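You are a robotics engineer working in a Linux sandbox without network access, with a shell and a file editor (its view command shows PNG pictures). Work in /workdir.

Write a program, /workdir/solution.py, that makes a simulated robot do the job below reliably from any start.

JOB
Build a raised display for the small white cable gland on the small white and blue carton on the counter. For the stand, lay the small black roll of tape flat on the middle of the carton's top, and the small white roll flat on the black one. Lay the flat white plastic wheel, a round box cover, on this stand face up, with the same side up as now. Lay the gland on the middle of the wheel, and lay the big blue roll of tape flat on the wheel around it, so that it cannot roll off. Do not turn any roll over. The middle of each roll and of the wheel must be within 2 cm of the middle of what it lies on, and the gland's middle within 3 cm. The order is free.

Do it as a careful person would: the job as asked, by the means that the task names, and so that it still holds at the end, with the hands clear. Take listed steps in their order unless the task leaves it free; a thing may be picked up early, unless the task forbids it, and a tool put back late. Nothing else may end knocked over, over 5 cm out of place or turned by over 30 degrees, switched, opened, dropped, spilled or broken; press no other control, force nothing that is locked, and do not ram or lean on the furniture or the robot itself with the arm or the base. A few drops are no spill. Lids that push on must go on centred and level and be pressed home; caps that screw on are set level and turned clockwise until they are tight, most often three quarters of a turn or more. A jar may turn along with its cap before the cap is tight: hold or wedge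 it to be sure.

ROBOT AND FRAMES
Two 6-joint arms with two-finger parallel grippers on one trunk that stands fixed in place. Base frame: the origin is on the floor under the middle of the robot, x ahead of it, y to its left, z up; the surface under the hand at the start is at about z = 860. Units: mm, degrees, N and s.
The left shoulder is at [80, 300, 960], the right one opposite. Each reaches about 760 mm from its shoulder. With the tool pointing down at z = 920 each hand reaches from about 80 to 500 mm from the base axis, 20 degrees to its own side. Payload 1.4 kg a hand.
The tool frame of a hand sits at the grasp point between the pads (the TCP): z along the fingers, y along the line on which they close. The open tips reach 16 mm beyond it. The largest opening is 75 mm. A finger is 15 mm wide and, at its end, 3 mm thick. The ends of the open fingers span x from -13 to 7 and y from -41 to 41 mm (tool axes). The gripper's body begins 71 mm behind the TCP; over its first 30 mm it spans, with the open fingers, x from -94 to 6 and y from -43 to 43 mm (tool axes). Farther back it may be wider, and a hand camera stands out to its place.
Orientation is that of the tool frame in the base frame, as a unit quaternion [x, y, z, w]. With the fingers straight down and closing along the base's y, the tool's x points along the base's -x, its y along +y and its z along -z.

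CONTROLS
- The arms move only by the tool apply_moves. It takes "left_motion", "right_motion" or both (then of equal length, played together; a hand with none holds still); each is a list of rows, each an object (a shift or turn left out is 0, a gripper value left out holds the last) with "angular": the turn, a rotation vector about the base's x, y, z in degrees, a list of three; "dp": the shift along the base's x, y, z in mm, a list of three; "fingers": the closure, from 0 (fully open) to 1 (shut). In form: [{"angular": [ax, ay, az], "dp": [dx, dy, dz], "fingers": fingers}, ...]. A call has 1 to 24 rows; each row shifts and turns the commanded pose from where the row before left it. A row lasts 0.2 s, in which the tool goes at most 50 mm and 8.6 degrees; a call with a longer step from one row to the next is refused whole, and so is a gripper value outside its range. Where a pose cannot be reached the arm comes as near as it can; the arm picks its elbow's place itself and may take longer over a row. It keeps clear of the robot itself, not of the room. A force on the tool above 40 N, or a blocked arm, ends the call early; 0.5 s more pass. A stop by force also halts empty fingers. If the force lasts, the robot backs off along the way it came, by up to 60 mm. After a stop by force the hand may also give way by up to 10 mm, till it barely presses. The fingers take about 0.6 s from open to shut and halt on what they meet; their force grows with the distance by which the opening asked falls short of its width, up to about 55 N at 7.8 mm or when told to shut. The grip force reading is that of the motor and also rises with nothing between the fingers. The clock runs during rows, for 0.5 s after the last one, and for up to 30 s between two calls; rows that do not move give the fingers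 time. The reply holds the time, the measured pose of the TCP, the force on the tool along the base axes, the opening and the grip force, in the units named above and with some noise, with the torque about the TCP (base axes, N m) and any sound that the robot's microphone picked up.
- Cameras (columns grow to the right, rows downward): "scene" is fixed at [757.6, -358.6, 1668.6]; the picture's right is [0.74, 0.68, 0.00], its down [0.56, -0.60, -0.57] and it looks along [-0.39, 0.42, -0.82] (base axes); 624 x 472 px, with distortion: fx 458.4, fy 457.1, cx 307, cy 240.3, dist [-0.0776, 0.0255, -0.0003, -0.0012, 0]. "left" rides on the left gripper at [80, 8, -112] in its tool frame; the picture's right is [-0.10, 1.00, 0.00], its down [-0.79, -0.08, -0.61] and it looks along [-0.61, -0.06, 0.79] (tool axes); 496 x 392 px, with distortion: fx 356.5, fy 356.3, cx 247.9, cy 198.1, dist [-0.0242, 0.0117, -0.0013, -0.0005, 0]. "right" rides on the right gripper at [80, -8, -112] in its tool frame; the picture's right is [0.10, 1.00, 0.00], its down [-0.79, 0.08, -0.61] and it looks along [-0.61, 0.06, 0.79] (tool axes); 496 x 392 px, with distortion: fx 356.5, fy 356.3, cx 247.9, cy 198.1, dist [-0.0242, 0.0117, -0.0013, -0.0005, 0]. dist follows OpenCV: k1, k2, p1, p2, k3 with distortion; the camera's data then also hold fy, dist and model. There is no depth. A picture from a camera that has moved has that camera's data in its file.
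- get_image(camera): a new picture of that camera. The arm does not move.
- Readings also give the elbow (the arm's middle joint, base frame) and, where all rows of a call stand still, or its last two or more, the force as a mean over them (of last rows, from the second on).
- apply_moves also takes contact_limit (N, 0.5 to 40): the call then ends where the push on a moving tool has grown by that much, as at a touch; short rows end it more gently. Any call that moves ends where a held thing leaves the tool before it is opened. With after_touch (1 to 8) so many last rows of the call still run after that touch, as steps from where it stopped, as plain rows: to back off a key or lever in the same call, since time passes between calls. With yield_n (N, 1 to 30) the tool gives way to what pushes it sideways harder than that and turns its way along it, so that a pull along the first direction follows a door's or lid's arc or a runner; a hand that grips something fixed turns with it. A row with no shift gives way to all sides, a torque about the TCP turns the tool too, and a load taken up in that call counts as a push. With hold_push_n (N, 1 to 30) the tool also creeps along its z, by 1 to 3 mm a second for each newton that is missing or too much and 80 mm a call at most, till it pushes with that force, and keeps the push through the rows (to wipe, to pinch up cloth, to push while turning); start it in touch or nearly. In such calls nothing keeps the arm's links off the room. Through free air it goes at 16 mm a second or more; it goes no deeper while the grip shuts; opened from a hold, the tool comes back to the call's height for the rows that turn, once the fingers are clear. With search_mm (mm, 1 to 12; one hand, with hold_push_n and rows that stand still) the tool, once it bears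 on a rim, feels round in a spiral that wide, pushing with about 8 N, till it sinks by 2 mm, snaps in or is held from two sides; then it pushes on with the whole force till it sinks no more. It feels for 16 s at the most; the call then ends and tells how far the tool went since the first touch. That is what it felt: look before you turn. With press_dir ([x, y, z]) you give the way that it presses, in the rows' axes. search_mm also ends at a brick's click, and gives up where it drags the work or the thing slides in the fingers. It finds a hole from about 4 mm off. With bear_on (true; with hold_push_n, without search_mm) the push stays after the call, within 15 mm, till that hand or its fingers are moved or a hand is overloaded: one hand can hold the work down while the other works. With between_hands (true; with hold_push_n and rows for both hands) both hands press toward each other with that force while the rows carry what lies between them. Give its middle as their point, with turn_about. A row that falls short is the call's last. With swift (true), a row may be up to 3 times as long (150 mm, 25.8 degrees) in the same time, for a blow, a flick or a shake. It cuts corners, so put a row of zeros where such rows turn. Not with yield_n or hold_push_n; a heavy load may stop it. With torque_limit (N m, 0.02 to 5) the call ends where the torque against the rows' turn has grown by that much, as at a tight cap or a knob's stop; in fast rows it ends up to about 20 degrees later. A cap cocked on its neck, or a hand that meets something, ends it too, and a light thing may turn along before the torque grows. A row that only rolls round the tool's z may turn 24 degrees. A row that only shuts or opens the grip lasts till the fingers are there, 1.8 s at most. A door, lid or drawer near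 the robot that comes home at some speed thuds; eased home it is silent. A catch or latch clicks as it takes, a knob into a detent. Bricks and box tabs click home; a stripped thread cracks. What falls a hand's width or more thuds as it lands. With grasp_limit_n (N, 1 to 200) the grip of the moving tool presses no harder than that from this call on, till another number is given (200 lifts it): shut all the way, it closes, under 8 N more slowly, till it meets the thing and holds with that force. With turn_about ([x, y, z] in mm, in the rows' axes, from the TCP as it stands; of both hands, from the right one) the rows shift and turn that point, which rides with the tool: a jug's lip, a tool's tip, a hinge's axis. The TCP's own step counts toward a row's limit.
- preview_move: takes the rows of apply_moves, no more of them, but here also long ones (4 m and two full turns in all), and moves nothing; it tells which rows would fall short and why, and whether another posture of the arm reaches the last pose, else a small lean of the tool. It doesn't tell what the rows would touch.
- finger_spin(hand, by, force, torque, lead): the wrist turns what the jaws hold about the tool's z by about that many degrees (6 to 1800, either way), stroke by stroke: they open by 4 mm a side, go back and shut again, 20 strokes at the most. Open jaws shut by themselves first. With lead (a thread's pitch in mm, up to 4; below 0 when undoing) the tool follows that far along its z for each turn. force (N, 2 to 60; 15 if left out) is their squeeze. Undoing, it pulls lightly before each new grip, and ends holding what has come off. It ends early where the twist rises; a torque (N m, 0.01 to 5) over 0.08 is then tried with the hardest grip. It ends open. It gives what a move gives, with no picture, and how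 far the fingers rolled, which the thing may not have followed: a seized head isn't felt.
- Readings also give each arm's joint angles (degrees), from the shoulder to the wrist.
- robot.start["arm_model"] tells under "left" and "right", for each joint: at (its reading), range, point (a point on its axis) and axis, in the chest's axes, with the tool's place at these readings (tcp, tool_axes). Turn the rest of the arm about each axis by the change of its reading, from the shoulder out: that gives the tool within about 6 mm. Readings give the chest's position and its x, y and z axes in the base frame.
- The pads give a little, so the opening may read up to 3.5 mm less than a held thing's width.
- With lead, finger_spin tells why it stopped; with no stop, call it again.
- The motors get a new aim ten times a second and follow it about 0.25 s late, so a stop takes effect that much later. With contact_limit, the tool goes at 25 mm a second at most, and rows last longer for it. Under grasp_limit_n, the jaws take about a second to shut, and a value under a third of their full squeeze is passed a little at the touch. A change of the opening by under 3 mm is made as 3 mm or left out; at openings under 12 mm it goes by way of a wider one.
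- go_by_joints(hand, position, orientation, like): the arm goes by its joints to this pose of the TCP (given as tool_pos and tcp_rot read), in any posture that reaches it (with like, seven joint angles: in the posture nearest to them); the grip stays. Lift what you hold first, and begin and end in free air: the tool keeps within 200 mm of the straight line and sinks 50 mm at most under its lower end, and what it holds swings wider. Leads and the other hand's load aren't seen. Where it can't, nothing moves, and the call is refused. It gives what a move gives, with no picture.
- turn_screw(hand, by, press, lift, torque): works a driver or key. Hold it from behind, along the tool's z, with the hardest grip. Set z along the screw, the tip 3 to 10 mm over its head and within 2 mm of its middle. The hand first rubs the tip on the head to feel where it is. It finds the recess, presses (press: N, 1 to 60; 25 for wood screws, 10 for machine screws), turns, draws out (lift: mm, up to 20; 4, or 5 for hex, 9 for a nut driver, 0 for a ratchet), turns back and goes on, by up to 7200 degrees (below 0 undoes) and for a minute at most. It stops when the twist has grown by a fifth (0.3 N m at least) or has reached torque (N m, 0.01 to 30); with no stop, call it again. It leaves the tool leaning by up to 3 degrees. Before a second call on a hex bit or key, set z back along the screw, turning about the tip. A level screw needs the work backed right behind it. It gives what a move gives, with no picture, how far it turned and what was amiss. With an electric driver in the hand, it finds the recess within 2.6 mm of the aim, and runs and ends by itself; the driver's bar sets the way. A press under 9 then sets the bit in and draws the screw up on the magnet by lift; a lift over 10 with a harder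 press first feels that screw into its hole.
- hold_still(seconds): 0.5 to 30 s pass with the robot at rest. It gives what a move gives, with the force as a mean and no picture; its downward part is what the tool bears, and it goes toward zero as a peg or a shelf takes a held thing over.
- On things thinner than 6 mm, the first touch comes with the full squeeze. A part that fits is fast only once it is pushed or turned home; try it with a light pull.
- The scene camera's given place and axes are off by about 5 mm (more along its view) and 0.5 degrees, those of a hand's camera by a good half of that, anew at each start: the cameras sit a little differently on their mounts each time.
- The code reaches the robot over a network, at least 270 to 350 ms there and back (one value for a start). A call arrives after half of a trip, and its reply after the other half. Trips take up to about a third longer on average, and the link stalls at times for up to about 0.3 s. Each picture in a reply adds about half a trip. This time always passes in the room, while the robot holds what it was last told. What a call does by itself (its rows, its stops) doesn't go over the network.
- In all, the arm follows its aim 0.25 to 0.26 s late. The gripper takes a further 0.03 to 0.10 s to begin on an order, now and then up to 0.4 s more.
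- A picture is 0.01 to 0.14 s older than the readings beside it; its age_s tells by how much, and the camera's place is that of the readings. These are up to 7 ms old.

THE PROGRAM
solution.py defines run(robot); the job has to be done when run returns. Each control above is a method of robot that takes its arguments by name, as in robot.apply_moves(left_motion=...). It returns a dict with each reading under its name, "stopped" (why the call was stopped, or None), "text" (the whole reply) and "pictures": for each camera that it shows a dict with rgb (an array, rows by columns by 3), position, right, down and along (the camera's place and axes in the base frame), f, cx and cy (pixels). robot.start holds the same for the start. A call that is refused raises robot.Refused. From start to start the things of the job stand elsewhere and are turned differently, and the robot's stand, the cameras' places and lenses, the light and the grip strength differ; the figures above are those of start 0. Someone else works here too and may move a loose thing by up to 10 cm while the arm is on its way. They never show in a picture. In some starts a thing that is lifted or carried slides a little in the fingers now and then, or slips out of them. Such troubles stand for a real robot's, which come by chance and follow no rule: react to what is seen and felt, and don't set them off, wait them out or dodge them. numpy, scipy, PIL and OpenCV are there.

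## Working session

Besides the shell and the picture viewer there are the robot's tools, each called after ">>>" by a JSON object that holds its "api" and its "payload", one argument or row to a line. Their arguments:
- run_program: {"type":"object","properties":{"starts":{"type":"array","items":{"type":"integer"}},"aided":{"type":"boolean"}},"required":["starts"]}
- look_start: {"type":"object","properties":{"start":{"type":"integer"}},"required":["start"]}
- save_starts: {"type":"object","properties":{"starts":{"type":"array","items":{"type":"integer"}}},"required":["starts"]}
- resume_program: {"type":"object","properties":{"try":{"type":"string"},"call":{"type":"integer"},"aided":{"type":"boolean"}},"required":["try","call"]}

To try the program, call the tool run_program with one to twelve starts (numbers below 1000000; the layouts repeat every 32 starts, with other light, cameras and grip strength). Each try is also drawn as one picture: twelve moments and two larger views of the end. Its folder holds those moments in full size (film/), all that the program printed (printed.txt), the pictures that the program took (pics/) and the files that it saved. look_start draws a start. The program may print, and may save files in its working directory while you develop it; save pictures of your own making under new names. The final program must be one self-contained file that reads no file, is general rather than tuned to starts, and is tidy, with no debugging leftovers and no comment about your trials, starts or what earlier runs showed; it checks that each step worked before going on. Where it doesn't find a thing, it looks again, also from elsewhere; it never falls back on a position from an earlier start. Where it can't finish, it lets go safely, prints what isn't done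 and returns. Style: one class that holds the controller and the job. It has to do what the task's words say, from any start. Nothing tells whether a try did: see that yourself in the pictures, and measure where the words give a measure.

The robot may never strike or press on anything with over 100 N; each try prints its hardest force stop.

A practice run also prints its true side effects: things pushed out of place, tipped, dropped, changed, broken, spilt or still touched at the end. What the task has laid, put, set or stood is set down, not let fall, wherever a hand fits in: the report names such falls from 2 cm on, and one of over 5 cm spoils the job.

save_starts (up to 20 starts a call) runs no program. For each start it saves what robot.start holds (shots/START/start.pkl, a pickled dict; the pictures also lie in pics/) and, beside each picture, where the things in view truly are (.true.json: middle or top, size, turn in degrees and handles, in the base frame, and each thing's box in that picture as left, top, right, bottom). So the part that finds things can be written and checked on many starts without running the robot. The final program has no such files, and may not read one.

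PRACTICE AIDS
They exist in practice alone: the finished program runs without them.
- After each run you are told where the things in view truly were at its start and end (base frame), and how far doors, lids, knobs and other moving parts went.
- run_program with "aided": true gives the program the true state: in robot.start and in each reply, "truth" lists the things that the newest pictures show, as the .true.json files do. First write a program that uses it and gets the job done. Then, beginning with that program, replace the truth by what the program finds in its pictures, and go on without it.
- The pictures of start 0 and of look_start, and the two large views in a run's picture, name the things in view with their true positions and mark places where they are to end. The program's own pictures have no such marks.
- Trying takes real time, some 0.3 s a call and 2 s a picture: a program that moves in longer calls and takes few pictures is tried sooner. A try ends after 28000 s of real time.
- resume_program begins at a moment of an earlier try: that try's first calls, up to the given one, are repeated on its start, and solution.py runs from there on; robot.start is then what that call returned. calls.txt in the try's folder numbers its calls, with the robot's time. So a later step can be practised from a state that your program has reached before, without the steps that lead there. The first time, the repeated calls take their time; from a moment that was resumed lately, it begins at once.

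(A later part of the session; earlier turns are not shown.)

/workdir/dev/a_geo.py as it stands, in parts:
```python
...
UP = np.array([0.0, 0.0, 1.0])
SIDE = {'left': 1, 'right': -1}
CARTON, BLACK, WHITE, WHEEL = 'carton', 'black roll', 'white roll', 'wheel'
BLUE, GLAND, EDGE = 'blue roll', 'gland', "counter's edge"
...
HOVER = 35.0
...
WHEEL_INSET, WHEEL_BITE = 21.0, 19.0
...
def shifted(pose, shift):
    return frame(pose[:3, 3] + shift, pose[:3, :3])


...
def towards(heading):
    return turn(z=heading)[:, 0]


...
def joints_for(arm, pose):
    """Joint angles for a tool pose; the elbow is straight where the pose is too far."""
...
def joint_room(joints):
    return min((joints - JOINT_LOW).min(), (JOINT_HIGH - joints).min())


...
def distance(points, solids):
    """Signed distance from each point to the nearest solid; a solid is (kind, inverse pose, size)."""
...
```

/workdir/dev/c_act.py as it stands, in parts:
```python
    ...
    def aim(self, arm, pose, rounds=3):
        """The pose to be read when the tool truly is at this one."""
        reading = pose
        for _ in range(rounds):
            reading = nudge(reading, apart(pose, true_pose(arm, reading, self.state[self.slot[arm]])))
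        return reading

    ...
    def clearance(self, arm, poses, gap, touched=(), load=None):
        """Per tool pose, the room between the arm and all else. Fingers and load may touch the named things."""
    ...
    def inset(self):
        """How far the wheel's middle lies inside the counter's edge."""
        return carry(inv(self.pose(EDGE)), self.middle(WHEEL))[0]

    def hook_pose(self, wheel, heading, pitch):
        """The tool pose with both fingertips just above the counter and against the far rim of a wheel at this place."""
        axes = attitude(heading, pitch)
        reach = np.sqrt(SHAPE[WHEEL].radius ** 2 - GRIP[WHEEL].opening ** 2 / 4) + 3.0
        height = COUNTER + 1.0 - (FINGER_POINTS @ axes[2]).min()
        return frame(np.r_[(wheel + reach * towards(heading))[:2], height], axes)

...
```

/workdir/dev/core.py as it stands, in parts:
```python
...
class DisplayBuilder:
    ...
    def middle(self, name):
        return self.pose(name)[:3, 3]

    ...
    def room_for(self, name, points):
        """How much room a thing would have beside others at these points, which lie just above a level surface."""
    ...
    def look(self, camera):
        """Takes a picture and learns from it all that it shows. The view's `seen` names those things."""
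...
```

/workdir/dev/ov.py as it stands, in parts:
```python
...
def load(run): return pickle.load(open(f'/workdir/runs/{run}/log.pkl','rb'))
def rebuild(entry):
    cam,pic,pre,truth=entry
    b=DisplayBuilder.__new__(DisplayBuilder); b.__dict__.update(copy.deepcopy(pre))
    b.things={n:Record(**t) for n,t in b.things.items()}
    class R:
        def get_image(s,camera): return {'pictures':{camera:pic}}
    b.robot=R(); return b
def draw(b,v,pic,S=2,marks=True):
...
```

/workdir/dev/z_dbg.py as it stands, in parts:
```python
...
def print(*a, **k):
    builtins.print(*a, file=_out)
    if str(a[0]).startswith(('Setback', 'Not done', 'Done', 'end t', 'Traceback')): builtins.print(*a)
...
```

>>> {"api": "run_program", "payload": {
  "starts": [22,23,24,25,27,28,29,30,31],
  "aided": true
}}

```text
start 22: the program ran to its end; ended at 466 s after 257 calls; force stops 0; side effects: none; picture: runs/017_start22/film.png
truly, at the start (base frame, mm): insulating tape middle [489.0, 53.0, 869.0], turned -82.0 degrees; network plug box middle [614.0, 12.0, 890.0], turned -91.0 degrees; insulating tape middle [437.0, 182.0, 869.0], turned 147.0 degrees; white junction box cover middle [470.0, -120.0, 863.0], turned -90.0 degrees; cable gland middle [618.0, 200.0, 870.0], turned -91.0 degrees; masking tape middle [648.0, -159.0, 872.0], turned 48.0 degrees; remote rewind button middle [549.0, -391.0, 882.0], slid to -0.0 (shut 0.0, open 1.0); remote play button middle [549.0, -404.0, 882.0], slid to -0.0 (shut 0.0, open 1.0); remote minus button middle [562.0, -392.0, 882.0], slid to -0.0 (shut 0.0, open 1.0); remote forward button middle [549.0, -417.0, 882.0], slid to -0.0 (shut 0.0, open 1.0); remote zero button middle [562.0, -404.0, 882.0], slid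 to -0.0 (shut 0.0, open 1.0); remote seven button middle [575.0, -392.0, 882.0], slid to -0.0 (shut 0.0, open 1.0); remote plus button middle [562.0, -417.0, 882.0], slid to -0.0 (shut 0.0, open 1.0); remote eight button middle [575.0, -405.0, 882.0], slid to -0.0 (shut 0.0, open 1.0); remote four button middle [588.0, -392.0, 882.0], slid to -0.0 (shut 0.0, open 1.0); remote nine button middle [575.0, -418.0, 882.0], slid to -0.0 (shut 0.0, open 1.0)
truly, at the end (base frame, mm): insulating tape middle [617.0, 9.0, 929.0], turned -89.0 degrees; network plug box middle [614.0, 11.0, 890.0], turned -90.0 degrees; white junction box cover middle [614.0, 8.0, 961.0], turned -70.0 degrees; cable gland middle [628.0, 9.0, 974.0], turned -116.0 degrees; masking tape middle [618.0, 11.0, 977.0], turned 72.0 degrees; remote forward button middle [549.0, -417.0, 882.0], slid to -0.0 (shut 0.0, open 1.0); remote play button middle [549.0, -404.0, 882.0], slid to -0.0 (shut 0.0, open 1.0); remote rewind button middle [549.0, -391.0, 882.0], slid to -0.0 (shut 0.0, open 1.0); remote plus button middle [562.0, -417.0, 882.0], slid to -0.0 (shut 0.0, open 1.0); remote zero button middle [562.0, -404.0, 882.0], slid to -0.0 (shut 0.0, open 1.0); remote minus button middle [562.0, -392.0, 882.0], slid to -0.0 (shut 0.0, open 1.0); remote nine button middle [575.0, -418.0, 882.0], slid to -0.0 (shut 0.0, open 1.0); remote eight button middle [575.0, -405.0, 882.0], slid to -0.0 (shut 0.0, open 1.0); remote seven button middle [575.0, -392.0, 882.0], slid to -0.0 (shut 0.0, open 1.0); remote six button middle [588.0, -418.0, 882.0], slid to -0.0 (shut 0.0, open 1.0); remote five button middle [588.0, -405.0, 882.0], slid to -0.0 (shut 0.0, open 1.0)
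truly, parts that move: remote rewind button slides from 0 (shut) to 1 (open) mm: -0 at the start, -0 to -0 on the way, -0 at the end; remote play button slides from 0 (shut) to 1 (open) mm: -0 at the start, -0 to -0 on the way, -0 at the end; remote minus button slides from 0 (shut) to 1 (open) mm: -0 at the start, -0 to -0 on the way, -0 at the end; remote forward button slides from 0 (shut) to 1 (open) mm: -0 at the start, -0 to -0 on the way, -0 at the end; remote zero button slides from 0 (shut) to 1 (open) mm: -0 at the start, -0 to -0 on the way, -0 at the end; remote seven button slides from 0 (shut) to 1 (open) mm: -0 at the start, -0 to -0 on the way, -0 at the end; remote plus button slides from 0 (shut) to 1 (open) mm: -0 at the start, -0 to -0 on the way, -0 at the end; remote eight button slides from 0 (shut) to 1 (open) mm: -0 at the start, -0 to -0 on the way, -0 at the end
Setback: the black roll wasn't where it had been seen.
Done. Off the middle: black roll 4 mm, white roll 2 mm, wheel 3 mm, blue roll 2 mm, gland 5 mm.
end t466 calls 257 cpu 35

start 23: the program ran to its end; ended at 221 s after 104 calls; force stops 0; side effects: none; picture: runs/017_start23/film.png
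truly, at the start (base frame, mm): insulating tape middle [433.0, 24.0, 869.0], turned -117.0 degrees; network plug box middle [636.0, 116.0, 890.0], turned 35.0 degrees; insulating tape middle [485.0, 159.0, 869.0], turned 36.0 degrees; white junction box cover middle [470.0, -120.0, 863.0], turned -90.0 degrees; cable gland middle [618.0, 200.0, 870.0], turned -91.0 degrees; masking tape middle [619.0, -154.0, 872.0], turned -85.0 degrees; remote rewind button middle [549.0, -391.0, 882.0], slid to -0.0 (shut 0.0, open 1.0); remote play button middle [549.0, -404.0, 882.0], slid to -0.0 (shut 0.0, open 1.0); remote minus button middle [562.0, -392.0, 882.0], slid to -0.0 (shut 0.0, open 1.0); remote seven button middle [575.0, -392.0, 882.0], slid to -0.0 (shut 0.0, open 1.0); gland nut middle [588.0, 201.0, 868.0], turned -91.0 degrees; remote control middle [605.0, -406.0, 871.0], turned -92.0 degrees; left cupboard left door middle [422.0, 342.0, 448.0], turned to 0.0 degrees (shut 0.0, open 95.0)
truly, at the end (base frame, mm): insulating tape middle [640.0, 115.0, 929.0], turned -99.0 degrees; network plug box middle [636.0, 116.0, 890.0], turned 35.0 degrees; insulating tape middle [642.0, 116.0, 948.0], turned 37.0 degrees; white junction box cover middle [470.0, -120.0, 863.0], turned -90.0 degrees; masking tape middle [619.0, -154.0, 872.0], turned -85.0 degrees; remote forward button middle [549.0, -417.0, 882.0], slid to -0.0 (shut 0.0, open 1.0); remote play button middle [549.0, -404.0, 882.0], slid to -0.0 (shut 0.0, open 1.0); remote rewind button middle [549.0, -391.0, 882.0], slid to -0.0 (shut 0.0, open 1.0); remote plus button middle [562.0, -417.0, 882.0], slid to -0.0 (shut 0.0, open 1.0); remote minus button middle [562.0, -392.0, 882.0], slid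 to -0.0 (shut 0.0, open 1.0); remote nine button middle [575.0, -418.0, 882.0], slid to -0.0 (shut 0.0, open 1.0); remote seven button middle [575.0, -392.0, 882.0], slid to -0.0 (shut 0.0, open 1.0); remote six button middle [588.0, -418.0, 882.0], slid to -0.0 (shut 0.0, open 1.0); remote three button middle [601.0, -419.0, 882.0], slid to -0.0 (shut 0.0, open 1.0); remote control middle [605.0, -406.0, 871.0], turned -92.0 degrees
truly, parts that move: remote rewind button slides from 0 (shut) to 1 (open) mm: -0 at the start, -0 to -0 on the way, -0 at the end; remote play button slides from 0 (shut) to 1 (open) mm: -0 at the start, -0 to -0 on the way, -0 at the end; remote minus button slides from 0 (shut) to 1 (open) mm: -0 at the start, -0 to -0 on the way, -0 at the end; remote seven button slides from 0 (shut) to 1 (open) mm: -0 at the start, -0 to -0 on the way, -0 at the end; left cupboard left door turns from 0 (shut) to 95 (open) degrees: 0 at the start, 0 to 0 on the way, 0 at the end; remote view button slides from 0 (shut) to 2 (open) mm: -0 at the start, -0 to -0 on the way, -0 at the end; remote power button slides from 0 (shut) to 2 (open) mm: -0 at the start, -0 to -0 on the way, -0 at the end; remote forward button slides from 0 (shut) to 1 (open) mm: -0 at the start, -0 to -0 on the way, -0 at the end
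Setback: no way was found to draw the wheel to the counter's edge.
Setback: no way was found to draw the wheel to the counter's edge.
Setback: no way was found to draw the wheel to the counter's edge.
Setback: no way was found to draw the wheel to the counter's edge.
Setback: no way was found to draw the wheel to the counter's edge.
Setback: no way was found to draw the wheel to the counter's edge.
Setback: no way was found to draw the wheel to the counter's edge.
Setback: no way was found to draw the wheel to the counter's edge.
Not done: the wheel is not in its place on the white roll.
Not done: the blue roll is not in its place on the wheel.
Not done: the gland is not in its place on the wheel.
end t211 calls 104 cpu 30

start 24: the program ran to its end; ended at 454 s after 249 calls; force stops 0; side effects: none; picture: runs/017_start24/film.png
truly, at the start (base frame, mm): insulating tape middle [439.0, 101.0, 869.0], turned -118.0 degrees; network plug box middle [568.0, 28.0, 890.0], turned -81.0 degrees; insulating tape middle [382.0, 247.0, 869.0], turned 165.0 degrees; white junction box cover middle [420.0, -170.0, 863.0], turned -90.0 degrees; cable gland middle [568.0, 150.0, 870.0], turned -91.0 degrees; masking tape middle [678.0, -248.0, 872.0], turned 168.0 degrees; remote rewind button middle [499.0, -441.0, 882.0], slid to -0.0 (shut 0.0, open 1.0); remote minus button middle [512.0, -442.0, 882.0], slid to -0.0 (shut 0.0, open 1.0); remote play button middle [499.0, -454.0, 882.0], slid to -0.0 (shut 0.0, open 1.0); remote seven button middle [525.0, -442.0, 882.0], slid to -0.0 (shut 0.0, open 1.0); remote zero button middle [512.0, -454.0, 882.0], slid to -0.0 (shut 0.0, open 1.0); remote forward button middle [499.0, -467.0, 882.0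], slid to -0.0 (shut 0.0, open 1.0); remote four button middle [538.0, -442.0, 882.0], slid to -0.0 (shut 0.0, open 1.0); remote eight button middle [525.0, -455.0, 882.0], slid to -0.0 (shut 0.0, open 1.0); remote plus button middle [512.0, -467.0, 882.0], slid to -0.0 (shut 0.0, open 1.0); remote five button middle [538.0, -455.0, 882.0], slid to -0.0 (shut 0.0, open 1.0)
truly, at the end (base frame, mm): insulating tape middle [570.0, 26.0, 929.0], turned -118.0 degrees; network plug box middle [568.0, 28.0, 890.0], turned -81.0 degrees; white junction box cover middle [573.0, 29.0, 961.0], turned -61.0 degrees; cable gland middle [580.0, 25.0, 974.0], turned -119.0 degrees; masking tape middle [574.0, 30.0, 977.0], turned -168.0 degrees; remote forward button middle [499.0, -467.0, 882.0], slid to -0.0 (shut 0.0, open 1.0); remote play button middle [499.0, -454.0, 882.0], slid to -0.0 (shut 0.0, open 1.0); remote rewind button middle [499.0, -441.0, 882.0], slid to -0.0 (shut 0.0, open 1.0); remote plus button middle [512.0, -467.0, 882.0], slid to -0.0 (shut 0.0, open 1.0); remote zero button middle [512.0, -454.0, 882.0], slid to -0.0 (shut 0.0, open 1.0); remote minus button middle [512.0, -442.0, 882.0], slid to -0.0 (shut 0.0, open 1.0); remote nine button middle [525.0, -468.0, 882.0], slid to -0.0 (shut 0.0, open 1.0); remote eight button middle [525.0, -455.0, 882.0], slid to -0.0 (shut 0.0, open 1.0); remote seven button middle [525.0, -442.0, 882.0], slid to -0.0 (shut 0.0, open 1.0); remote six button middle [538.0, -468.0, 882.0], slid to -0.0 (shut 0.0, open 1.0); remote five button middle [538.0, -455.0, 882.0], slid to -0.0 (shut 0.0, open 1.0)
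truly, parts that move: remote rewind button slides from 0 (shut) to 1 (open) mm: -0 at the start, -0 to -0 on the way, -0 at the end; remote minus button slides from 0 (shut) to 1 (open) mm: -0 at the start, -0 to -0 on the way, -0 at the end; remote play button slides from 0 (shut) to 1 (open) mm: -0 at the start, -0 to -0 on the way, -0 at the end; remote seven button slides from 0 (shut) to 1 (open) mm: -0 at the start, -0 to -0 on the way, -0 at the end; remote zero button slides from 0 (shut) to 1 (open) mm: -0 at the start, -0 to -0 on the way, -0 at the end; remote forward button slides from 0 (shut) to 1 (open) mm: -0 at the start, -0 to -0 on the way, -0 at the end; remote four button slides from 0 (shut) to 1 (open) mm: -0 at the start, -0 to -0 on the way, -0 at the end; remote eight button slides from 0 (shut) to 1 (open) mm: -0 at the start, -0 to -0 on the way, -0 at the end
Done. Off the middle: black roll 3 mm, white roll 0 mm, wheel 2 mm, blue roll 3 mm, gland 3 mm.
end t454 calls 249 cpu 28

start 25: the program ran to its end; ended at 463 s after 257 calls; force stops 0; side effects: none; picture: runs/017_start25/film.png
truly, at the start (base frame, mm): insulating tape middle [527.0, 191.0, 869.0], turned 173.0 degrees; network plug box middle [603.0, 72.0, 890.0], turned 49.0 degrees; insulating tape middle [487.0, 293.0, 869.0], turned -81.0 degrees; white junction box cover middle [420.0, 30.0, 863.0], turned -90.0 degrees; cable gland middle [568.0, 350.0, 870.0], turned -91.0 degrees; masking tape middle [592.0, -128.0, 872.0], turned -54.0 degrees; remote forward button middle [499.0, -267.0, 882.0], slid to -0.0 (shut 0.0, open 1.0); remote play button middle [499.0, -254.0, 882.0], slid to -0.0 (shut 0.0, open 1.0); remote rewind button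 middle [499.0, -241.0, 882.0], slid to -0.0 (shut 0.0, open 1.0); remote plus button middle [512.0, -267.0, 882.0], slid to -0.0 (shut 0.0, open 1.0); remote zero button middle [512.0, -254.0, 882.0], slid to -0.0 (shut 0.0, open 1.0); remote minus button middle [512.0, -242.0, 882.0], slid to -0.0 (shut 0.0, open 1.0); remote nine button middle [525.0, -268.0, 882.0], slid to -0.0 (shut 0.0, open 1.0); remote eight button middle [525.0, -255.0, 882.0], slid to -0.0 (shut 0.0, open 1.0); remote seven button middle [525.0, -242.0, 882.0], slid to -0.0 (shut 0.0, open 1.0); remote six button middle [538.0, -268.0, 882.0], slid to -0.0 (shut 0.0, open 1.0)
truly, at the end (base frame, mm): network plug box middle [603.0, 72.0, 890.0], turned 49.0 degrees; white junction box cover middle [606.0, 70.0, 961.0], turned -83.0 degrees; cable gland middle [614.0, 65.0, 974.0], turned -115.0 degrees; masking tape middle [604.0, 70.0, 977.0], turned -39.0 degrees; remote forward button middle [499.0, -267.0, 882.0], slid to -0.0 (shut 0.0, open 1.0); large recorder power button middle [411.0, -835.0, 918.0], slid to -0.0 (shut 0.0, open 2.0); remote plus button middle [512.0, -267.0, 882.0], slid to -0.0 (shut 0.0, open 1.0); remote play button middle [499.0, -254.0, 882.0], slid to -0.0 (shut 0.0, open 1.0); remote nine button middle [525.0, -268.0, 882.0], slid to -0.0 (shut 0.0, open 1.0); remote zero button middle [512.0, -254.0, 882.0], slid to -0.0 (shut 0.0, open 1.0); remote rewind button middle [499.0, -241.0, 882.0], slid to -0.0 (shut 0.0, open 1.0); large recorder middle [592.0, -670.0, 903.0], turned -90.0 degrees; remote eight button middle [525.0, -255.0, 882.0], slid to -0.0 (shut 0.0, open 1.0); remote six button middle [538.0, -268.0, 882.0], slid to -0.0 (shut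 0.0, open 1.0); remote minus button middle [512.0, -242.0, 882.0], slid to -0.0 (shut 0.0, open 1.0); remote five button middle [538.0, -255.0, 882.0], slid to -0.0 (shut 0.0, open 1.0)
truly, parts that move: remote forward button slides from 0 (shut) to 1 (open) mm: -0 at the start, -0 to -0 on the way, -0 at the end; remote play button slides from 0 (shut) to 1 (open) mm: -0 at the start, -0 to -0 on the way, -0 at the end; remote rewind button slides from 0 (shut) to 1 (open) mm: -0 at the start, -0 to -0 on the way, -0 at the end; remote plus button slides from 0 (shut) to 1 (open) mm: -0 at the start, -0 to -0 on the way, -0 at the end; remote zero button slides from 0 (shut) to 1 (open) mm: -0 at the start, -0 to -0 on the way, -0 at the end; remote minus button slides from 0 (shut) to 1 (open) mm: -0 at the start, -0 to -0 on the way, -0 at the end; remote nine button slides from 0 (shut) to 1 (open) mm: -0 at the start, -0 to -0 on the way, -0 at the end; remote eight button slides from 0 (shut) to 1 (open) mm: -0 at the start, -0 to -0 on the way, -0 at the end
Done. Off the middle: black roll 2 mm, white roll 2 mm, wheel 1 mm, blue roll 1 mm, gland 2 mm.
end t462 calls 257 cpu 27

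start 27: the program ran to its end; ended at 547 s after 288 calls; force stops 0; side effects: none; picture: runs/017_start27/film.png
truly, at the start (base frame, mm): insulating tape middle [556.0, -20.0, 869.0], turned -55.0 degrees; network plug box middle [656.0, -72.0, 890.0], turned 97.0 degrees; insulating tape middle [431.0, 94.0, 869.0], turned -106.0 degrees; white junction box cover middle [470.0, -170.0, 863.0], turned -90.0 degrees; cable gland middle [618.0, 150.0, 870.0], turned -91.0 degrees; masking tape middle [693.0, -333.0, 872.0], turned -136.0 degrees; gland nut middle [588.0, 151.0, 868.0], turned -91.0 degrees; remote control middle [605.0, -456.0, 871.0], turned -92.0 degrees; left cupboard left door middle [422.0, 292.0, 448.0], turned to 0.0 degrees (shut 0.0, open 95.0)
truly, at the end (base frame, mm): network plug box middle [656.0, -72.0, 890.0], turned 97.0 degrees; white junction box cover middle [658.0, -68.0, 961.0], turned -80.0 degrees; cable gland middle [670.0, -76.0, 975.0], turned -121.0 degrees; masking tape middle [659.0, -68.0, 977.0], turned -87.0 degrees; remote forward button middle [549.0, -467.0, 882.0], slid to -0.0 (shut 0.0, open 1.0); remote play button middle [549.0, -454.0, 882.0], slid to -0.0 (shut 0.0, open 1.0); remote rewind button middle [549.0, -441.0, 882.0], slid to -0.0 (shut 0.0, open 1.0); remote plus button middle [562.0, -467.0, 882.0], slid to -0.0 (shut 0.0, open 1.0); remote zero button middle [562.0, -454.0, 882.0], slid to -0.0 (shut 0.0, open 1.0); remote minus button middle [562.0, -442.0, 882.0], slid to -0.0 (shut 0.0, open 1.0); remote nine button middle [575.0, -468.0, 882.0], slid to -0.0 (shut 0.0, open 1.0); remote eight button middle [575.0, -455.0, 882.0], slid to -0.0 (shut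 0.0, open 1.0); remote seven button middle [575.0, -442.0, 882.0], slid to -0.0 (shut 0.0, open 1.0); remote six button middle [588.0, -468.0, 882.0], slid to -0.0 (shut 0.0, open 1.0); remote five button middle [588.0, -455.0, 882.0], slid to -0.0 (shut 0.0, open 1.0); remote four button middle [588.0, -442.0, 882.0], slid to -0.0 (shut 0.0, open 1.0)
truly, parts that move: left cupboard left door turns from 0 (shut) to 95 (open) degrees: 0 at the start, 0 to 0 on the way, 0 at the end; remote all views button slides from 0 (shut) to 2 (open) mm: -0 at the start, -0 to -0 on the way, -0 at the end; remote rewind button slides from 0 (shut) to 1 (open) mm: -0 at the start, -0 to -0 on the way, -0 at the end; remote plus button slides from 0 (shut) to 1 (open) mm: -0 at the start, -0 to -0 on the way, -0 at the end; remote zero button slides from 0 (shut) to 1 (open) mm: -0 at the start, -0 to -0 on the way, -0 at the end; remote minus button slides from 0 (shut) to 1 (open) mm: -0 at the start, -0 to -0 on the way, -0 at the end; remote nine button slides from 0 (shut) to 1 (open) mm: -0 at the start, -0 to -0 on the way, -0 at the end; remote eight button slides from 0 (shut) to 1 (open) mm: -0 at the start, -0 to -0 on the way, -0 at the end
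Done. Off the middle: black roll 5 mm, white roll 0 mm, wheel 4 mm, blue roll 2 mm, gland 8 mm.
end t546 calls 288 cpu 42

start 28: the program ran to its end; ended at 427 s after 223 calls; force stops 0; side effects: none; picture: runs/017_start28/film.png
truly, at the start (base frame, mm): insulating tape middle [379.0, 10.0, 869.0], turned 87.0 degrees; network plug box middle [601.0, 9.0, 890.0], turned -163.0 degrees; insulating tape middle [494.0, 261.0, 869.0], turned -76.0 degrees; white junction box cover middle [420.0, -120.0, 863.0], turned -90.0 degrees; cable gland middle [568.0, 200.0, 870.0], turned -91.0 degrees; masking tape middle [645.0, -171.0, 872.0], turned 27.0 degrees; remote rewind button middle [499.0, -391.0, 882.0], slid to -0.0 (shut 0.0, open 1.0); remote play button middle [499.0, -404.0, 882.0], slid to -0.0 (shut 0.0, open 1.0); remote minus button middle [512.0, -392.0, 882.0], slid to -0.0 (shut 0.0, open 1.0); remote forward button middle [499.0, -417.0, 882.0], slid to -0.0 (shut 0.0, open 1.0); remote zero button middle [512.0, -404.0, 882.0], slid to -0.0 (shut 0.0, open 1.0); remote seven button middle [525.0, -392.0, 882.0], slid to -0.0 (shut 0.0, open 1.0); remote plus button middle [512.0, -417.0, 882.0], slid to -0.0 (shut 0.0, open 1.0); remote eight button middle [525.0, -405.0, 882.0], slid to -0.0 (shut 0.0, open 1.0); remote four button middle [538.0, -392.0, 882.0], slid to -0.0 (shut 0.0, open 1.0); gland nut middle [538.0, 201.0, 868.0], turned -91.0 degrees
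truly, at the end (base frame, mm): network plug box middle [601.0, 9.0, 890.0], turned -163.0 degrees; white junction box cover middle [604.0, 8.0, 961.0], turned -61.0 degrees; cable gland middle [610.0, 4.0, 974.0], turned -118.0 degrees; masking tape middle [601.0, 10.0, 977.0], turned 45.0 degrees; remote forward button middle [499.0, -417.0, 882.0], slid to -0.0 (shut 0.0, open 1.0); remote play button middle [499.0, -404.0, 882.0], slid to -0.0 (shut 0.0, open 1.0); remote rewind button middle [499.0, -391.0, 882.0], slid to -0.0 (shut 0.0, open 1.0); remote plus button middle [512.0, -417.0, 882.0], slid to -0.0 (shut 0.0, open 1.0); remote zero button middle [512.0, -404.0, 882.0], slid to -0.0 (shut 0.0, open 1.0); remote minus button middle [512.0, -392.0, 882.0], slid to -0.0 (shut 0.0, open 1.0); remote nine button middle [525.0, -418.0, 882.0], slid to -0.0 (shut 0.0, open 1.0); remote eight button middle [525.0, -405.0, 882.0], slid to -0.0 (shut 0.0, open 1.0); remote seven button middle [525.0, -392.0, 882.0], slid to -0.0 (shut 0.0, open 1.0); remote six button middle [538.0, -418.0, 882.0], slid to -0.0 (shut 0.0, open 1.0); remote five button middle [538.0, -405.0, 882.0], slid to -0.0 (shut 0.0, open 1.0); remote four button middle [538.0, -392.0, 882.0], slid to -0.0 (shut 0.0, open 1.0)
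truly, parts that move: remote rewind button slides from 0 (shut) to 1 (open) mm: -0 at the start, -0 to -0 on the way, -0 at the end; remote play button slides from 0 (shut) to 1 (open) mm: -0 at the start, -0 to -0 on the way, -0 at the end; remote minus button slides from 0 (shut) to 1 (open) mm: -0 at the start, -0 to -0 on the way, -0 at the end; remote forward button slides from 0 (shut) to 1 (open) mm: -0 at the start, -0 to -0 on the way, -0 at the end; remote zero button slides from 0 (shut) to 1 (open) mm: -0 at the start, -0 to -0 on the way, -0 at the end; remote seven button slides from 0 (shut) to 1 (open) mm: -0 at the start, -0 to -0 on the way, -0 at the end; remote plus button slides from 0 (shut) to 1 (open) mm: -0 at the start, -0 to -0 on the way, -0 at the end; remote eight button slides from 0 (shut) to 1 (open) mm: -0 at the start, -0 to -0 on the way, -0 at the end
Setback: the white roll wasn't where it had been seen.
Done. Off the middle: black roll 4 mm, white roll 2 mm, wheel 3 mm, blue roll 1 mm, gland 2 mm.
end t427 calls 223 cpu 28

start 29: the program ran to its end; ended at 506 s after 249 calls; force stops 0; side effects: none; picture: runs/017_start29/film.png
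truly, at the start (base frame, mm): insulating tape middle [421.0, 59.0, 869.0], turned 21.0 degrees; network plug box middle [624.0, -60.0, 890.0], turned -18.0 degrees; insulating tape middle [521.0, 285.0, 869.0], turned -16.0 degrees; white junction box cover middle [470.0, -120.0, 863.0], turned -90.0 degrees; cable gland middle [618.0, 200.0, 870.0], turned -91.0 degrees; masking tape middle [668.0, -279.0, 872.0], turned 43.0 degrees; gland nut middle [588.0, 201.0, 868.0], turned -91.0 degrees; remote control middle [605.0, -406.0, 871.0], turned -92.0 degrees; remote all views button middle [630.0, -407.0, 882.0], slid to -0.0 (shut 0.0, open 2.0); remote power button middle [660.0, -397.0, 882.0], slid to -0.0 (shut 0.0, open 2.0); left cupboard left door middle [422.0, 342.0, 448.0], turned to 0.0 degrees (shut 0.0, open 95.0)
truly, at the end (base frame, mm): insulating tape middle [628.0, -59.0, 929.0], turned -2.0 degrees; network plug box middle [624.0, -60.0, 890.0], turned -18.0 degrees; white junction box cover middle [630.0, -60.0, 961.0], turned -64.0 degrees; cable gland middle [638.0, -62.0, 974.0], turned -122.0 degrees; masking tape middle [630.0, -57.0, 977.0], turned 75.0 degrees; remote control middle [605.0, -406.0, 871.0], turned -92.0 degrees; first camera lead middle [-110.0, -564.0, 948.0]; first dome camera eyeball middle [-68.0, -702.0, 994.0], turned to 40.0 degrees (shut 0.0, open 75.0); first dome camera hood middle [-68.0, -702.0, 994.0], turned -90.0 degrees; first dome camera middle [-68.0, -702.0, 953.0], turned -90.0 degrees; remote all views button middle [630.0, -407.0, 882.0], slid to -0.0 (shut 0.0, open 2.0); first dome camera lens barrel middle [-85.0, -705.0, 1015.0], turned to -0.0 degrees (shut -175.0, open 175.0); remote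 power button middle [660.0, -397.0, 882.0], slid to -0.0 (shut 0.0, open 2.0); second camera power socket middle [-24.0, -834.0, 950.0], turned -160.0 degrees; first camera lead splitter middle [-178.0, -511.0, 950.0], turned -75.0 degrees
truly, parts that move: remote all views button slides from 0 (shut) to 2 (open) mm: -0 at the start, -0 to -0 on the way, -0 at the end; remote power button slides from 0 (shut) to 2 (open) mm: -0 at the start, -0 to -0 on the way, -0 at the end; left cupboard left door turns from 0 (shut) to 95 (open) degrees: 0 at the start, 0 to 0 on the way, 0 at the end; first dome camera eyeball turns from 0 (shut) to 75 (open) degrees: 40 at the start, 40 to 40 on the way, 40 at the end; first dome camera lens barrel turns from -175 (shut) to 175 (open) degrees: -0 at the start, -0 to -0 on the way, -0 at the end; remote forward button slides from 0 (shut) to 1 (open) mm: -0 at the start, -0 to -0 on the way, -0 at the end; remote play button slides from 0 (shut) to 1 (open) mm: -0 at the start, -0 to -0 on the way, -0 at the end; remote rewind button slides from 0 (shut) to 1 (open) mm: -0 at the start, -0 to -0 on the way, -0 at the end
Setback: the black roll wasn't where it had been seen.
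Done. Off the middle: black roll 4 mm, white roll 3 mm, wheel 5 mm, blue roll 10 mm, gland 9 mm.
end t505 calls 249 cpu 37

start 30: the program ran to its end; ended at 503 s after 262 calls; force stops 0; side effects: none; picture: runs/017_start30/film.png
truly, at the start (base frame, mm): insulating tape middle [421.0, -13.0, 869.0], turned 33.0 degrees; network plug box middle [681.0, -35.0, 890.0], turned 134.0 degrees; insulating tape middle [477.0, 248.0, 869.0], turned 114.0 degrees; white junction box cover middle [470.0, -170.0, 863.0], turned -90.0 degrees; cable gland middle [618.0, 150.0, 870.0], turned -91.0 degrees; masking tape middle [645.0, -231.0, 872.0], turned -106.0 degrees; gland nut middle [588.0, 151.0, 868.0], turned -91.0 degrees; remote control middle [605.0, -456.0, 871.0], turned -92.0 degrees; remote all views button middle [630.0, -457.0, 882.0], slid to -0.0 (shut 0.0, open 2.0); left cupboard left door middle [422.0, 292.0, 448.0], turned to 0.0 degrees (shut 0.0, open 95.0)
truly, at the end (base frame, mm): insulating tape middle [683.0, -35.0, 929.0], turned 17.0 degrees; network plug box middle [681.0, -35.0, 890.0], turned 134.0 degrees; white junction box cover middle [684.0, -36.0, 961.0], turned -61.0 degrees; cable gland middle [691.0, -44.0, 974.0], turned -118.0 degrees; masking tape middle [679.0, -36.0, 977.0], turned -114.0 degrees; remote forward button middle [549.0, -467.0, 882.0], slid to -0.0 (shut 0.0, open 1.0); remote play button middle [549.0, -454.0, 882.0], slid to -0.0 (shut 0.0, open 1.0); remote rewind button middle [549.0, -441.0, 882.0], slid to -0.0 (shut 0.0, open 1.0); remote plus button middle [562.0, -467.0, 882.0], slid to -0.0 (shut 0.0, open 1.0); remote zero button middle [562.0, -454.0, 882.0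], slid to -0.0 (shut 0.0, open 1.0); remote minus button middle [562.0, -442.0, 882.0], slid to -0.0 (shut 0.0, open 1.0); remote nine button middle [575.0, -468.0, 882.0], slid to -0.0 (shut 0.0, open 1.0); remote eight button middle [575.0, -455.0, 882.0], slid to -0.0 (shut 0.0, open 1.0); remote seven button middle [575.0, -442.0, 882.0], slid to -0.0 (shut 0.0, open 1.0); remote six button middle [588.0, -468.0, 882.0], slid to -0.0 (shut 0.0, open 1.0); remote five button middle [588.0, -455.0, 882.0], slid to -0.0 (shut 0.0, open 1.0)
truly, parts that move: remote all views button slides from 0 (shut) to 2 (open) mm: -0 at the start, -0 to -0 on the way, -0 at the end; left cupboard left door turns from 0 (shut) to 95 (open) degrees: 0 at the start, 0 to 0 on the way, 0 at the end; first dome camera eyeball turns from 0 (shut) to 75 (open) degrees: 40 at the start, 40 to 40 on the way, 40 at the end; remote view button slides from 0 (shut) to 2 (open) mm: -0 at the start, -0 to -0 on the way, -0 at the end; remote power button slides from 0 (shut) to 2 (open) mm: -0 at the start, -0 to -0 on the way, -0 at the end; left cupboard right door turns from 0 (shut) to 95 (open) degrees: 0 at the start, 0 to 0 on the way, 0 at the end; remote forward button slides from 0 (shut) to 1 (open) mm: -0 at the start, -0 to -0 on the way, -0 at the end; remote play button slides from 0 (shut) to 1 (open) mm: -0 at the start, -0 to -0 on the way, -0 at the end
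Done. Off the middle: black roll 2 mm, white roll 2 mm, wheel 3 mm, blue roll 3 mm, gland 5 mm.
end t503 calls 262 cpu 33

start 31: the program ran to its end; ended at 462 s after 254 calls; force stops 0; side effects: none; picture: runs/017_start31/film.png
truly, at the start (base frame, mm): insulating tape middle [452.0, 184.0, 869.0], turned -86.0 degrees; network plug box middle [605.0, 97.0, 890.0], turned 146.0 degrees; insulating tape middle [446.0, 324.0, 869.0], turned -107.0 degrees; white junction box cover middle [420.0, -70.0, 863.0], turned -90.0 degrees; cable gland middle [568.0, 250.0, 870.0], turned -91.0 degrees; masking tape middle [636.0, -61.0, 872.0], turned -85.0 degrees; gland nut middle [538.0, 251.0, 868.0], turned -91.0 degrees; remote control middle [555.0, -356.0, 871.0], turned -92.0 degrees; remote power button middle [610.0, -347.0, 882.0], slid to -0.0 (shut 0.0, open 2.0); left cupboard left door middle [372.0, 392.0, 448.0], turned to 0.0 degrees (shut 0.0, open 95.0); small recorder middle [825.0, 158.0, 883.0], turned -88.0 degrees
truly, at the end (base frame, mm): insulating tape middle [608.0, 94.0, 929.0], turned -95.0 degrees; network plug box middle [605.0, 97.0, 890.0], turned 146.0 degrees; white junction box cover middle [607.0, 97.0, 961.0], turned -53.0 degrees; cable gland middle [616.0, 92.0, 974.0], turned -111.0 degrees; masking tape middle [607.0, 97.0, 977.0], turned -55.0 degrees; remote control middle [555.0, -356.0, 871.0], turned -92.0 degrees; remote power button middle [610.0, -347.0, 882.0], slid to -0.0 (shut 0.0, open 2.0); large recorder middle [592.0, -770.0, 903.0], turned -90.0 degrees
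truly, parts that move: remote power button slides from 0 (shut) to 2 (open) mm: -0 at the start, -0 to -0 on the way, -0 at the end; left cupboard left door turns from 0 (shut) to 95 (open) degrees: 0 at the start, 0 to 0 on the way, 0 at the end; remote play button slides from 0 (shut) to 1 (open) mm: -0 at the start, -0 to -0 on the way, -0 at the end; remote plus button slides from 0 (shut) to 1 (open) mm: -0 at the start, -0 to -0 on the way, -0 at the end; remote rewind button slides from 0 (shut) to 1 (open) mm: -0 at the start, -0 to -0 on the way, -0 at the end; remote minus button slides from 0 (shut) to 1 (open) mm: -0 at the start, -0 to -0 on the way, -0 at the end; remote eight button slides from 0 (shut) to 1 (open) mm: -0 at the start, -0 to -0 on the way, -0 at the end; first dome camera eyeball turns from 0 (shut) to 75 (open) degrees: 40 at the start, 40 to 40 on the way, 40 at the end
Done. Off the middle: black roll 3 mm, white roll 1 mm, wheel 3 mm, blue roll 1 mm, gland 3 mm.
end t461 calls 254 cpu 37
```

```bash
cd /workdir; tail -22 runs/017_start23/detail.txt | cut -c1-200; grep -n "PICK.*blue" -A40 runs/017_start29/detail.txt | grep -v settle | cut -c1-170 | head -30
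```

```text
Setback: no way was found to draw the wheel to the counter's edge.
  #26 c99 s ed+.98/1.0 bu+.83/1.0(12,-2,1) bk+.67/.5(12,-1,1) ca+.71/.9(12,-1,-0) wt+.66/1.0(12,-1,1) wh+.86/.9(11,-2,0) gl+.53/1.0 0.4s
   obst [([842, 109], [155, 56, 56])]
Setback: no way was found to draw the wheel to the counter's edge.
  #27 c100 s ed+.99/1.0 bu+.82/1.0(12,-2,1) bk+.68/.5(12,-1,1) ca+.72/.9(12,-1,-0) wt+.64/1.0(12,-1,1) wh+.86/.9(11,-2,0) gl+.52/1.0 0.4s
   obst [([842, 109], [155, 56, 56])]
Setback: no way was found to draw the wheel to the counter's edge.
  #28 c101 s ed+.99/1.0 bu+.83/1.0(12,-2,1) bk+.70/.5(12,-1,1) ca+.70/.9(12,-1,-0) wt+.65/1.0(12,-1,1) wh+.85/.9(11,-2,0) gl+.52/1.0 0.4s
   obst [([842, 108], [56, 156, 56])]
Setback: no way was found to draw the wheel to the counter's edge.
  #29 c102 s ed+.99/1.0 bu+.82/1.0(12,-2,1) bk+.69/.5(12,-1,1) ca+.72/.9(12,-1,-0) wt+.67/1.0(12,-1,1) wh+.87/.9(11,-2,0) gl+.52/1.0 0.4s
   obst [([842, 109], [155, 56, 56])]
Setback: no way was found to draw the wheel to the counter's edge.
  #30 c103 s ed+.99/1.0 bu+.82/1.0(12,-2,1) bk+.69/.5(12,-1,1) ca+.72/.9(12,-1,-0) wt+.66/1.0(12,-1,1) wh+.86/.9(11,-2,0) gl+.53/1.0 0.4s
   obst [([842, 108], [154, 56, 56])]
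Setback: no way was found to draw the wheel to the counter's edge.
  #31 c104 s ed+.99/1.0 bu+.82/1.0(12,-2,1) bk+.68/.5(12,-1,1) ca+.70/.9(12,-1,-0) wt+.65/1.0(12,-1,1) wh+.86/.9(11,-2,0) gl+.53/1.0 0.4s
   obst [([842, 109], [155, 56, 56])]
Not done: the wheel is not in its place on the white roll.
Not done: the blue roll is not in its place on the wheel.
Not done: the gland is not in its place on the wheel.
end t211 calls 104 cpu 30
101:PICK c169 t357 blue roll right at [ 675.2 -294.8  872.4] h0 p42
103-  #41 c174 r bu+.87/.8(7,-16,0) 0.1s
106-     gap 18.2 grip [  5.1 -45.9   4.4]
108-  #42 c191 s ed+.97/.9 bu+.83/.7(8,-14,1) ca+.82/.8(8,-14,-0) wh+.75/.7(8,-14,1) gl+.69/1.0(10,-13,-0) 0.3s
109-  #43 c192 r bu+.90/.6(8,-14,1) wh+.87/.2(8,-14,1) gl+.52/1.0(10,-13,-0) 0.4s
110-     load 18.2 [-0.1  1.1  0.6  0.   0.3 -0. ] sd [0.6 0.4 0.8 1.7 0.2 1.5]
112-  #44 c197 s ed+.97/.8 bu+.80/.7(9,-14,2) ca+.82/.8(8,-14,-0) wh-.46/.6 gl+.70/1.0(10,-13,-0) 0.6s
113-  #45 c198 r bu+.90/.6(8,-14,1) wh+.86/.3(8,-14,1) gl-.57/.3 1.6s
114-     load 18.2 [-0.4  0.9  0.6 -0.1  0.1  0.1] sd [0.6 0.4 0.8 1.8 0.2 1.6]
116-     touch n8 [ 2.5  1.7  0.9  0.4 -0.9 -0.2] lead[-0.5 -0.4 -0.7]
117-RELEASE c207 blue roll at [636.3 -72.3 978.5] h29 p41
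118-  #46 c211 r bu+.83/.6(7,-14,1) gl-.52/.4 1.4s
119-  #47 c214 s ed+.98/1.0 bu+.86/1.0(8,-14,1) ca+.81/.8(8,-14,-0) wh+.93/.3(6,-20,1) gl+.70/1.0(2,-12,-1) 0.3s
120-   obst [([615, -406], [39, 77, 39]), ([837, -279], [281, 61, 61])]
121-PICK c214 t437 gland left at [620.3 187.6 869.4] h-1 p39
123-  #48 c218 l gl+.79/.9(10,-13,-0) 0.2s
126-     gap 18.8 grip [11.5  0.  -0.4]
128-  #49 c225 s ed+.95/.9 bu+.78/.7(8,-14,1) ca+.80/.8(8,-14,-0) wh+.94/.3(6,-20,1) gl+.66/.6(8,-14,1) 0.3s
129-  #50 c226 l bu+.93/.9(8,-14,1) gl+.71/1.0(8,-14,1) 0.4s
130-     load 18.8 [ 1.2 -0.4  0.5 -0.1  0.6 -0.1] sd [0.6 0.4 0.9 1.5 0.3 1.7]
132-  #51 c230 s ed+.95/.9 bu+.78/.6(8,-14,1) ca+.79/.8(8,-14,-0) wh-.48/.3 gl+.67/.5(8,-14,2) 0.3s
133-  #52 c231 l bu+.92/.9(8,-14,1) gl+.68/1.0(8,-15,0) 0.3s
134-     load 18.8 [ 1.4 -0.9  1.5  0.5  2.2  0.3] sd [0.6 0.4 1.  1.6 0.3 1.9]
137-     touch n8 [ 0.5 -0.1  1.7 -0.5 -0.7 -0.1] lead[0.6 3.  4.9]
138-RELEASE c242 gland at [638.7 -71.  981.2] h-33 p24
139-  #53 c246 l bu+.83/.4(8,-14,1) 0.1s
140-  #54 c249 s ed+.98/1.0 bu+.88/1.0(8,-14,1) ca+.80/.8(8,-14,-0) wh+.94/.3(6,-20,1) gl+.73/.8(2,-11,1) 0.3s
141-   obst [([615, -406], [39, 77, 39]), ([837, -279], [281, 61, 61])]
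```

```bash
cd /workdir; python - <<'E'
import sys; sys.path.insert(0,'dev')
from ov import *
L=load('017_start23');print(len(L));b=rebuild(L[-1]);v=b.look(L[-1][0])
cv2.imwrite('viz/ov.png',draw(b,v,L[-1][1]))
print({n:b.middle(n) for n in b.things},b.inset())
wheel=b.middle(WHEEL)
for heading in (0,12,-12,24,-24,36,-36,50,-50):
    end = wheel - (b.inset() - WHEEL_INSET) / np.cos(np.radians(heading)) * towards(heading)
    path = np.linspace(wheel, end, 8)
    room = np.minimum(b.room_for(WHEEL, path), distance(path, b.obstacles) - 58)
    out=[]
    for arm,pitch in product(SIDE,(80,72,64,56,48,42)):
        poses = [b.hook_pose(place, heading, pitch) for place in (wheel + 11.0 * towards(heading), *path[3::2])]
        poses += [shifted(pose, HOVER * UP) for pose in (poses[0], poses[-1])]
        out.append('%s%d:%.0f/%.0f'%(arm[0],pitch,min(joint_room(joints_for(arm, b.aim(arm, p, 1))) for p in poses),b.clearance(arm,poses,56,[WHEEL,EDGE]).min()))
    print(heading,room.min().round(),*out)
E
```

```text
32
{"counter's edge": array([401.8,   0. , 860. ]), 'blue roll': array([ 630.7, -156.3,  872.6]), 'black roll': array([652.3, 113.7, 929.6]), 'carton': array([647.6, 114.9, 889.7]), 'white roll': array([653.9, 114.8, 948.7]), 'wheel': array([ 481. , -122.4,  863.4]), 'gland': array([ 417. , -122.3,  869.4])} 79.44824846388514
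0 -59.0 l80:-10/11 l72:-10/13 l64:-10/14 l56:-10/14 l48:-10/15 l42:-10/1 r80:-10/11 r72:23/13 r64:39/14 r56:53/14 r48:53/15 r42:47/1
12 -60.0 l80:-10/9 l72:-10/11 l64:-10/11 l56:-10/12 l48:-10/13 l42:-10/1 r80:-10/9 r72:23/11 r64:40/11 r56:56/12 r48:50/13 r42:43/0
-12 -59.0 l80:-10/17 l72:-10/21 l64:-10/22 l56:-10/23 l48:-10/14 l42:2/-0 r80:-9/17 r72:22/21 r64:37/22 r56:50/23 r48:56/15 r42:51/1
24 -60.0 l80:-10/13 l72:-10/17 l64:-10/18 l56:-10/18 l48:-10/14 l42:-10/0 r80:-10/13 r72:23/17 r64:41/18 r56:56/18 r48:48/15 r42:41/1
-24 -58.0 l80:-10/11 l72:-10/14 l64:-10/14 l56:-10/15 l48:-10/15 l42:12/1 r80:6/11 r72:21/14 r64:33/14 r56:45/15 r48:49/14 r42:43/-0
36 -50.0 l80:-10/16 l72:-10/15 l64:-10/14 l56:-10/13 l48:-10/10 l42:-10/1 r80:-10/16 r72:24/15 r64:40/14 r56:56/13 r48:47/10 r42:40/8
-36 -49.0 l80:-10/9 l72:-10/11 l64:-10/11 l56:-10/12 l48:-10/9 l42:17/7 r80:10/9 r72:20/11 r64:29/11 r56:36/12 r48:41/9 r42:38/1
50 -35.0 l80:-10/2 l72:-10/2 l64:-12/2 l56:-14/1 l48:-18/0 l42:-21/-1 r80:-10/2 r72:23/2 r64:39/2 r56:53/1 r48:47/0 r42:41/-1
-50 -34.0 l80:-10/3 l72:-10/3 l64:-10/3 l56:-10/2 l48:-10/1 l42:18/-1 r80:12/3 r72:18/3 r64:20/3 r56:21/2 r48:21/1 r42:20/-1
```

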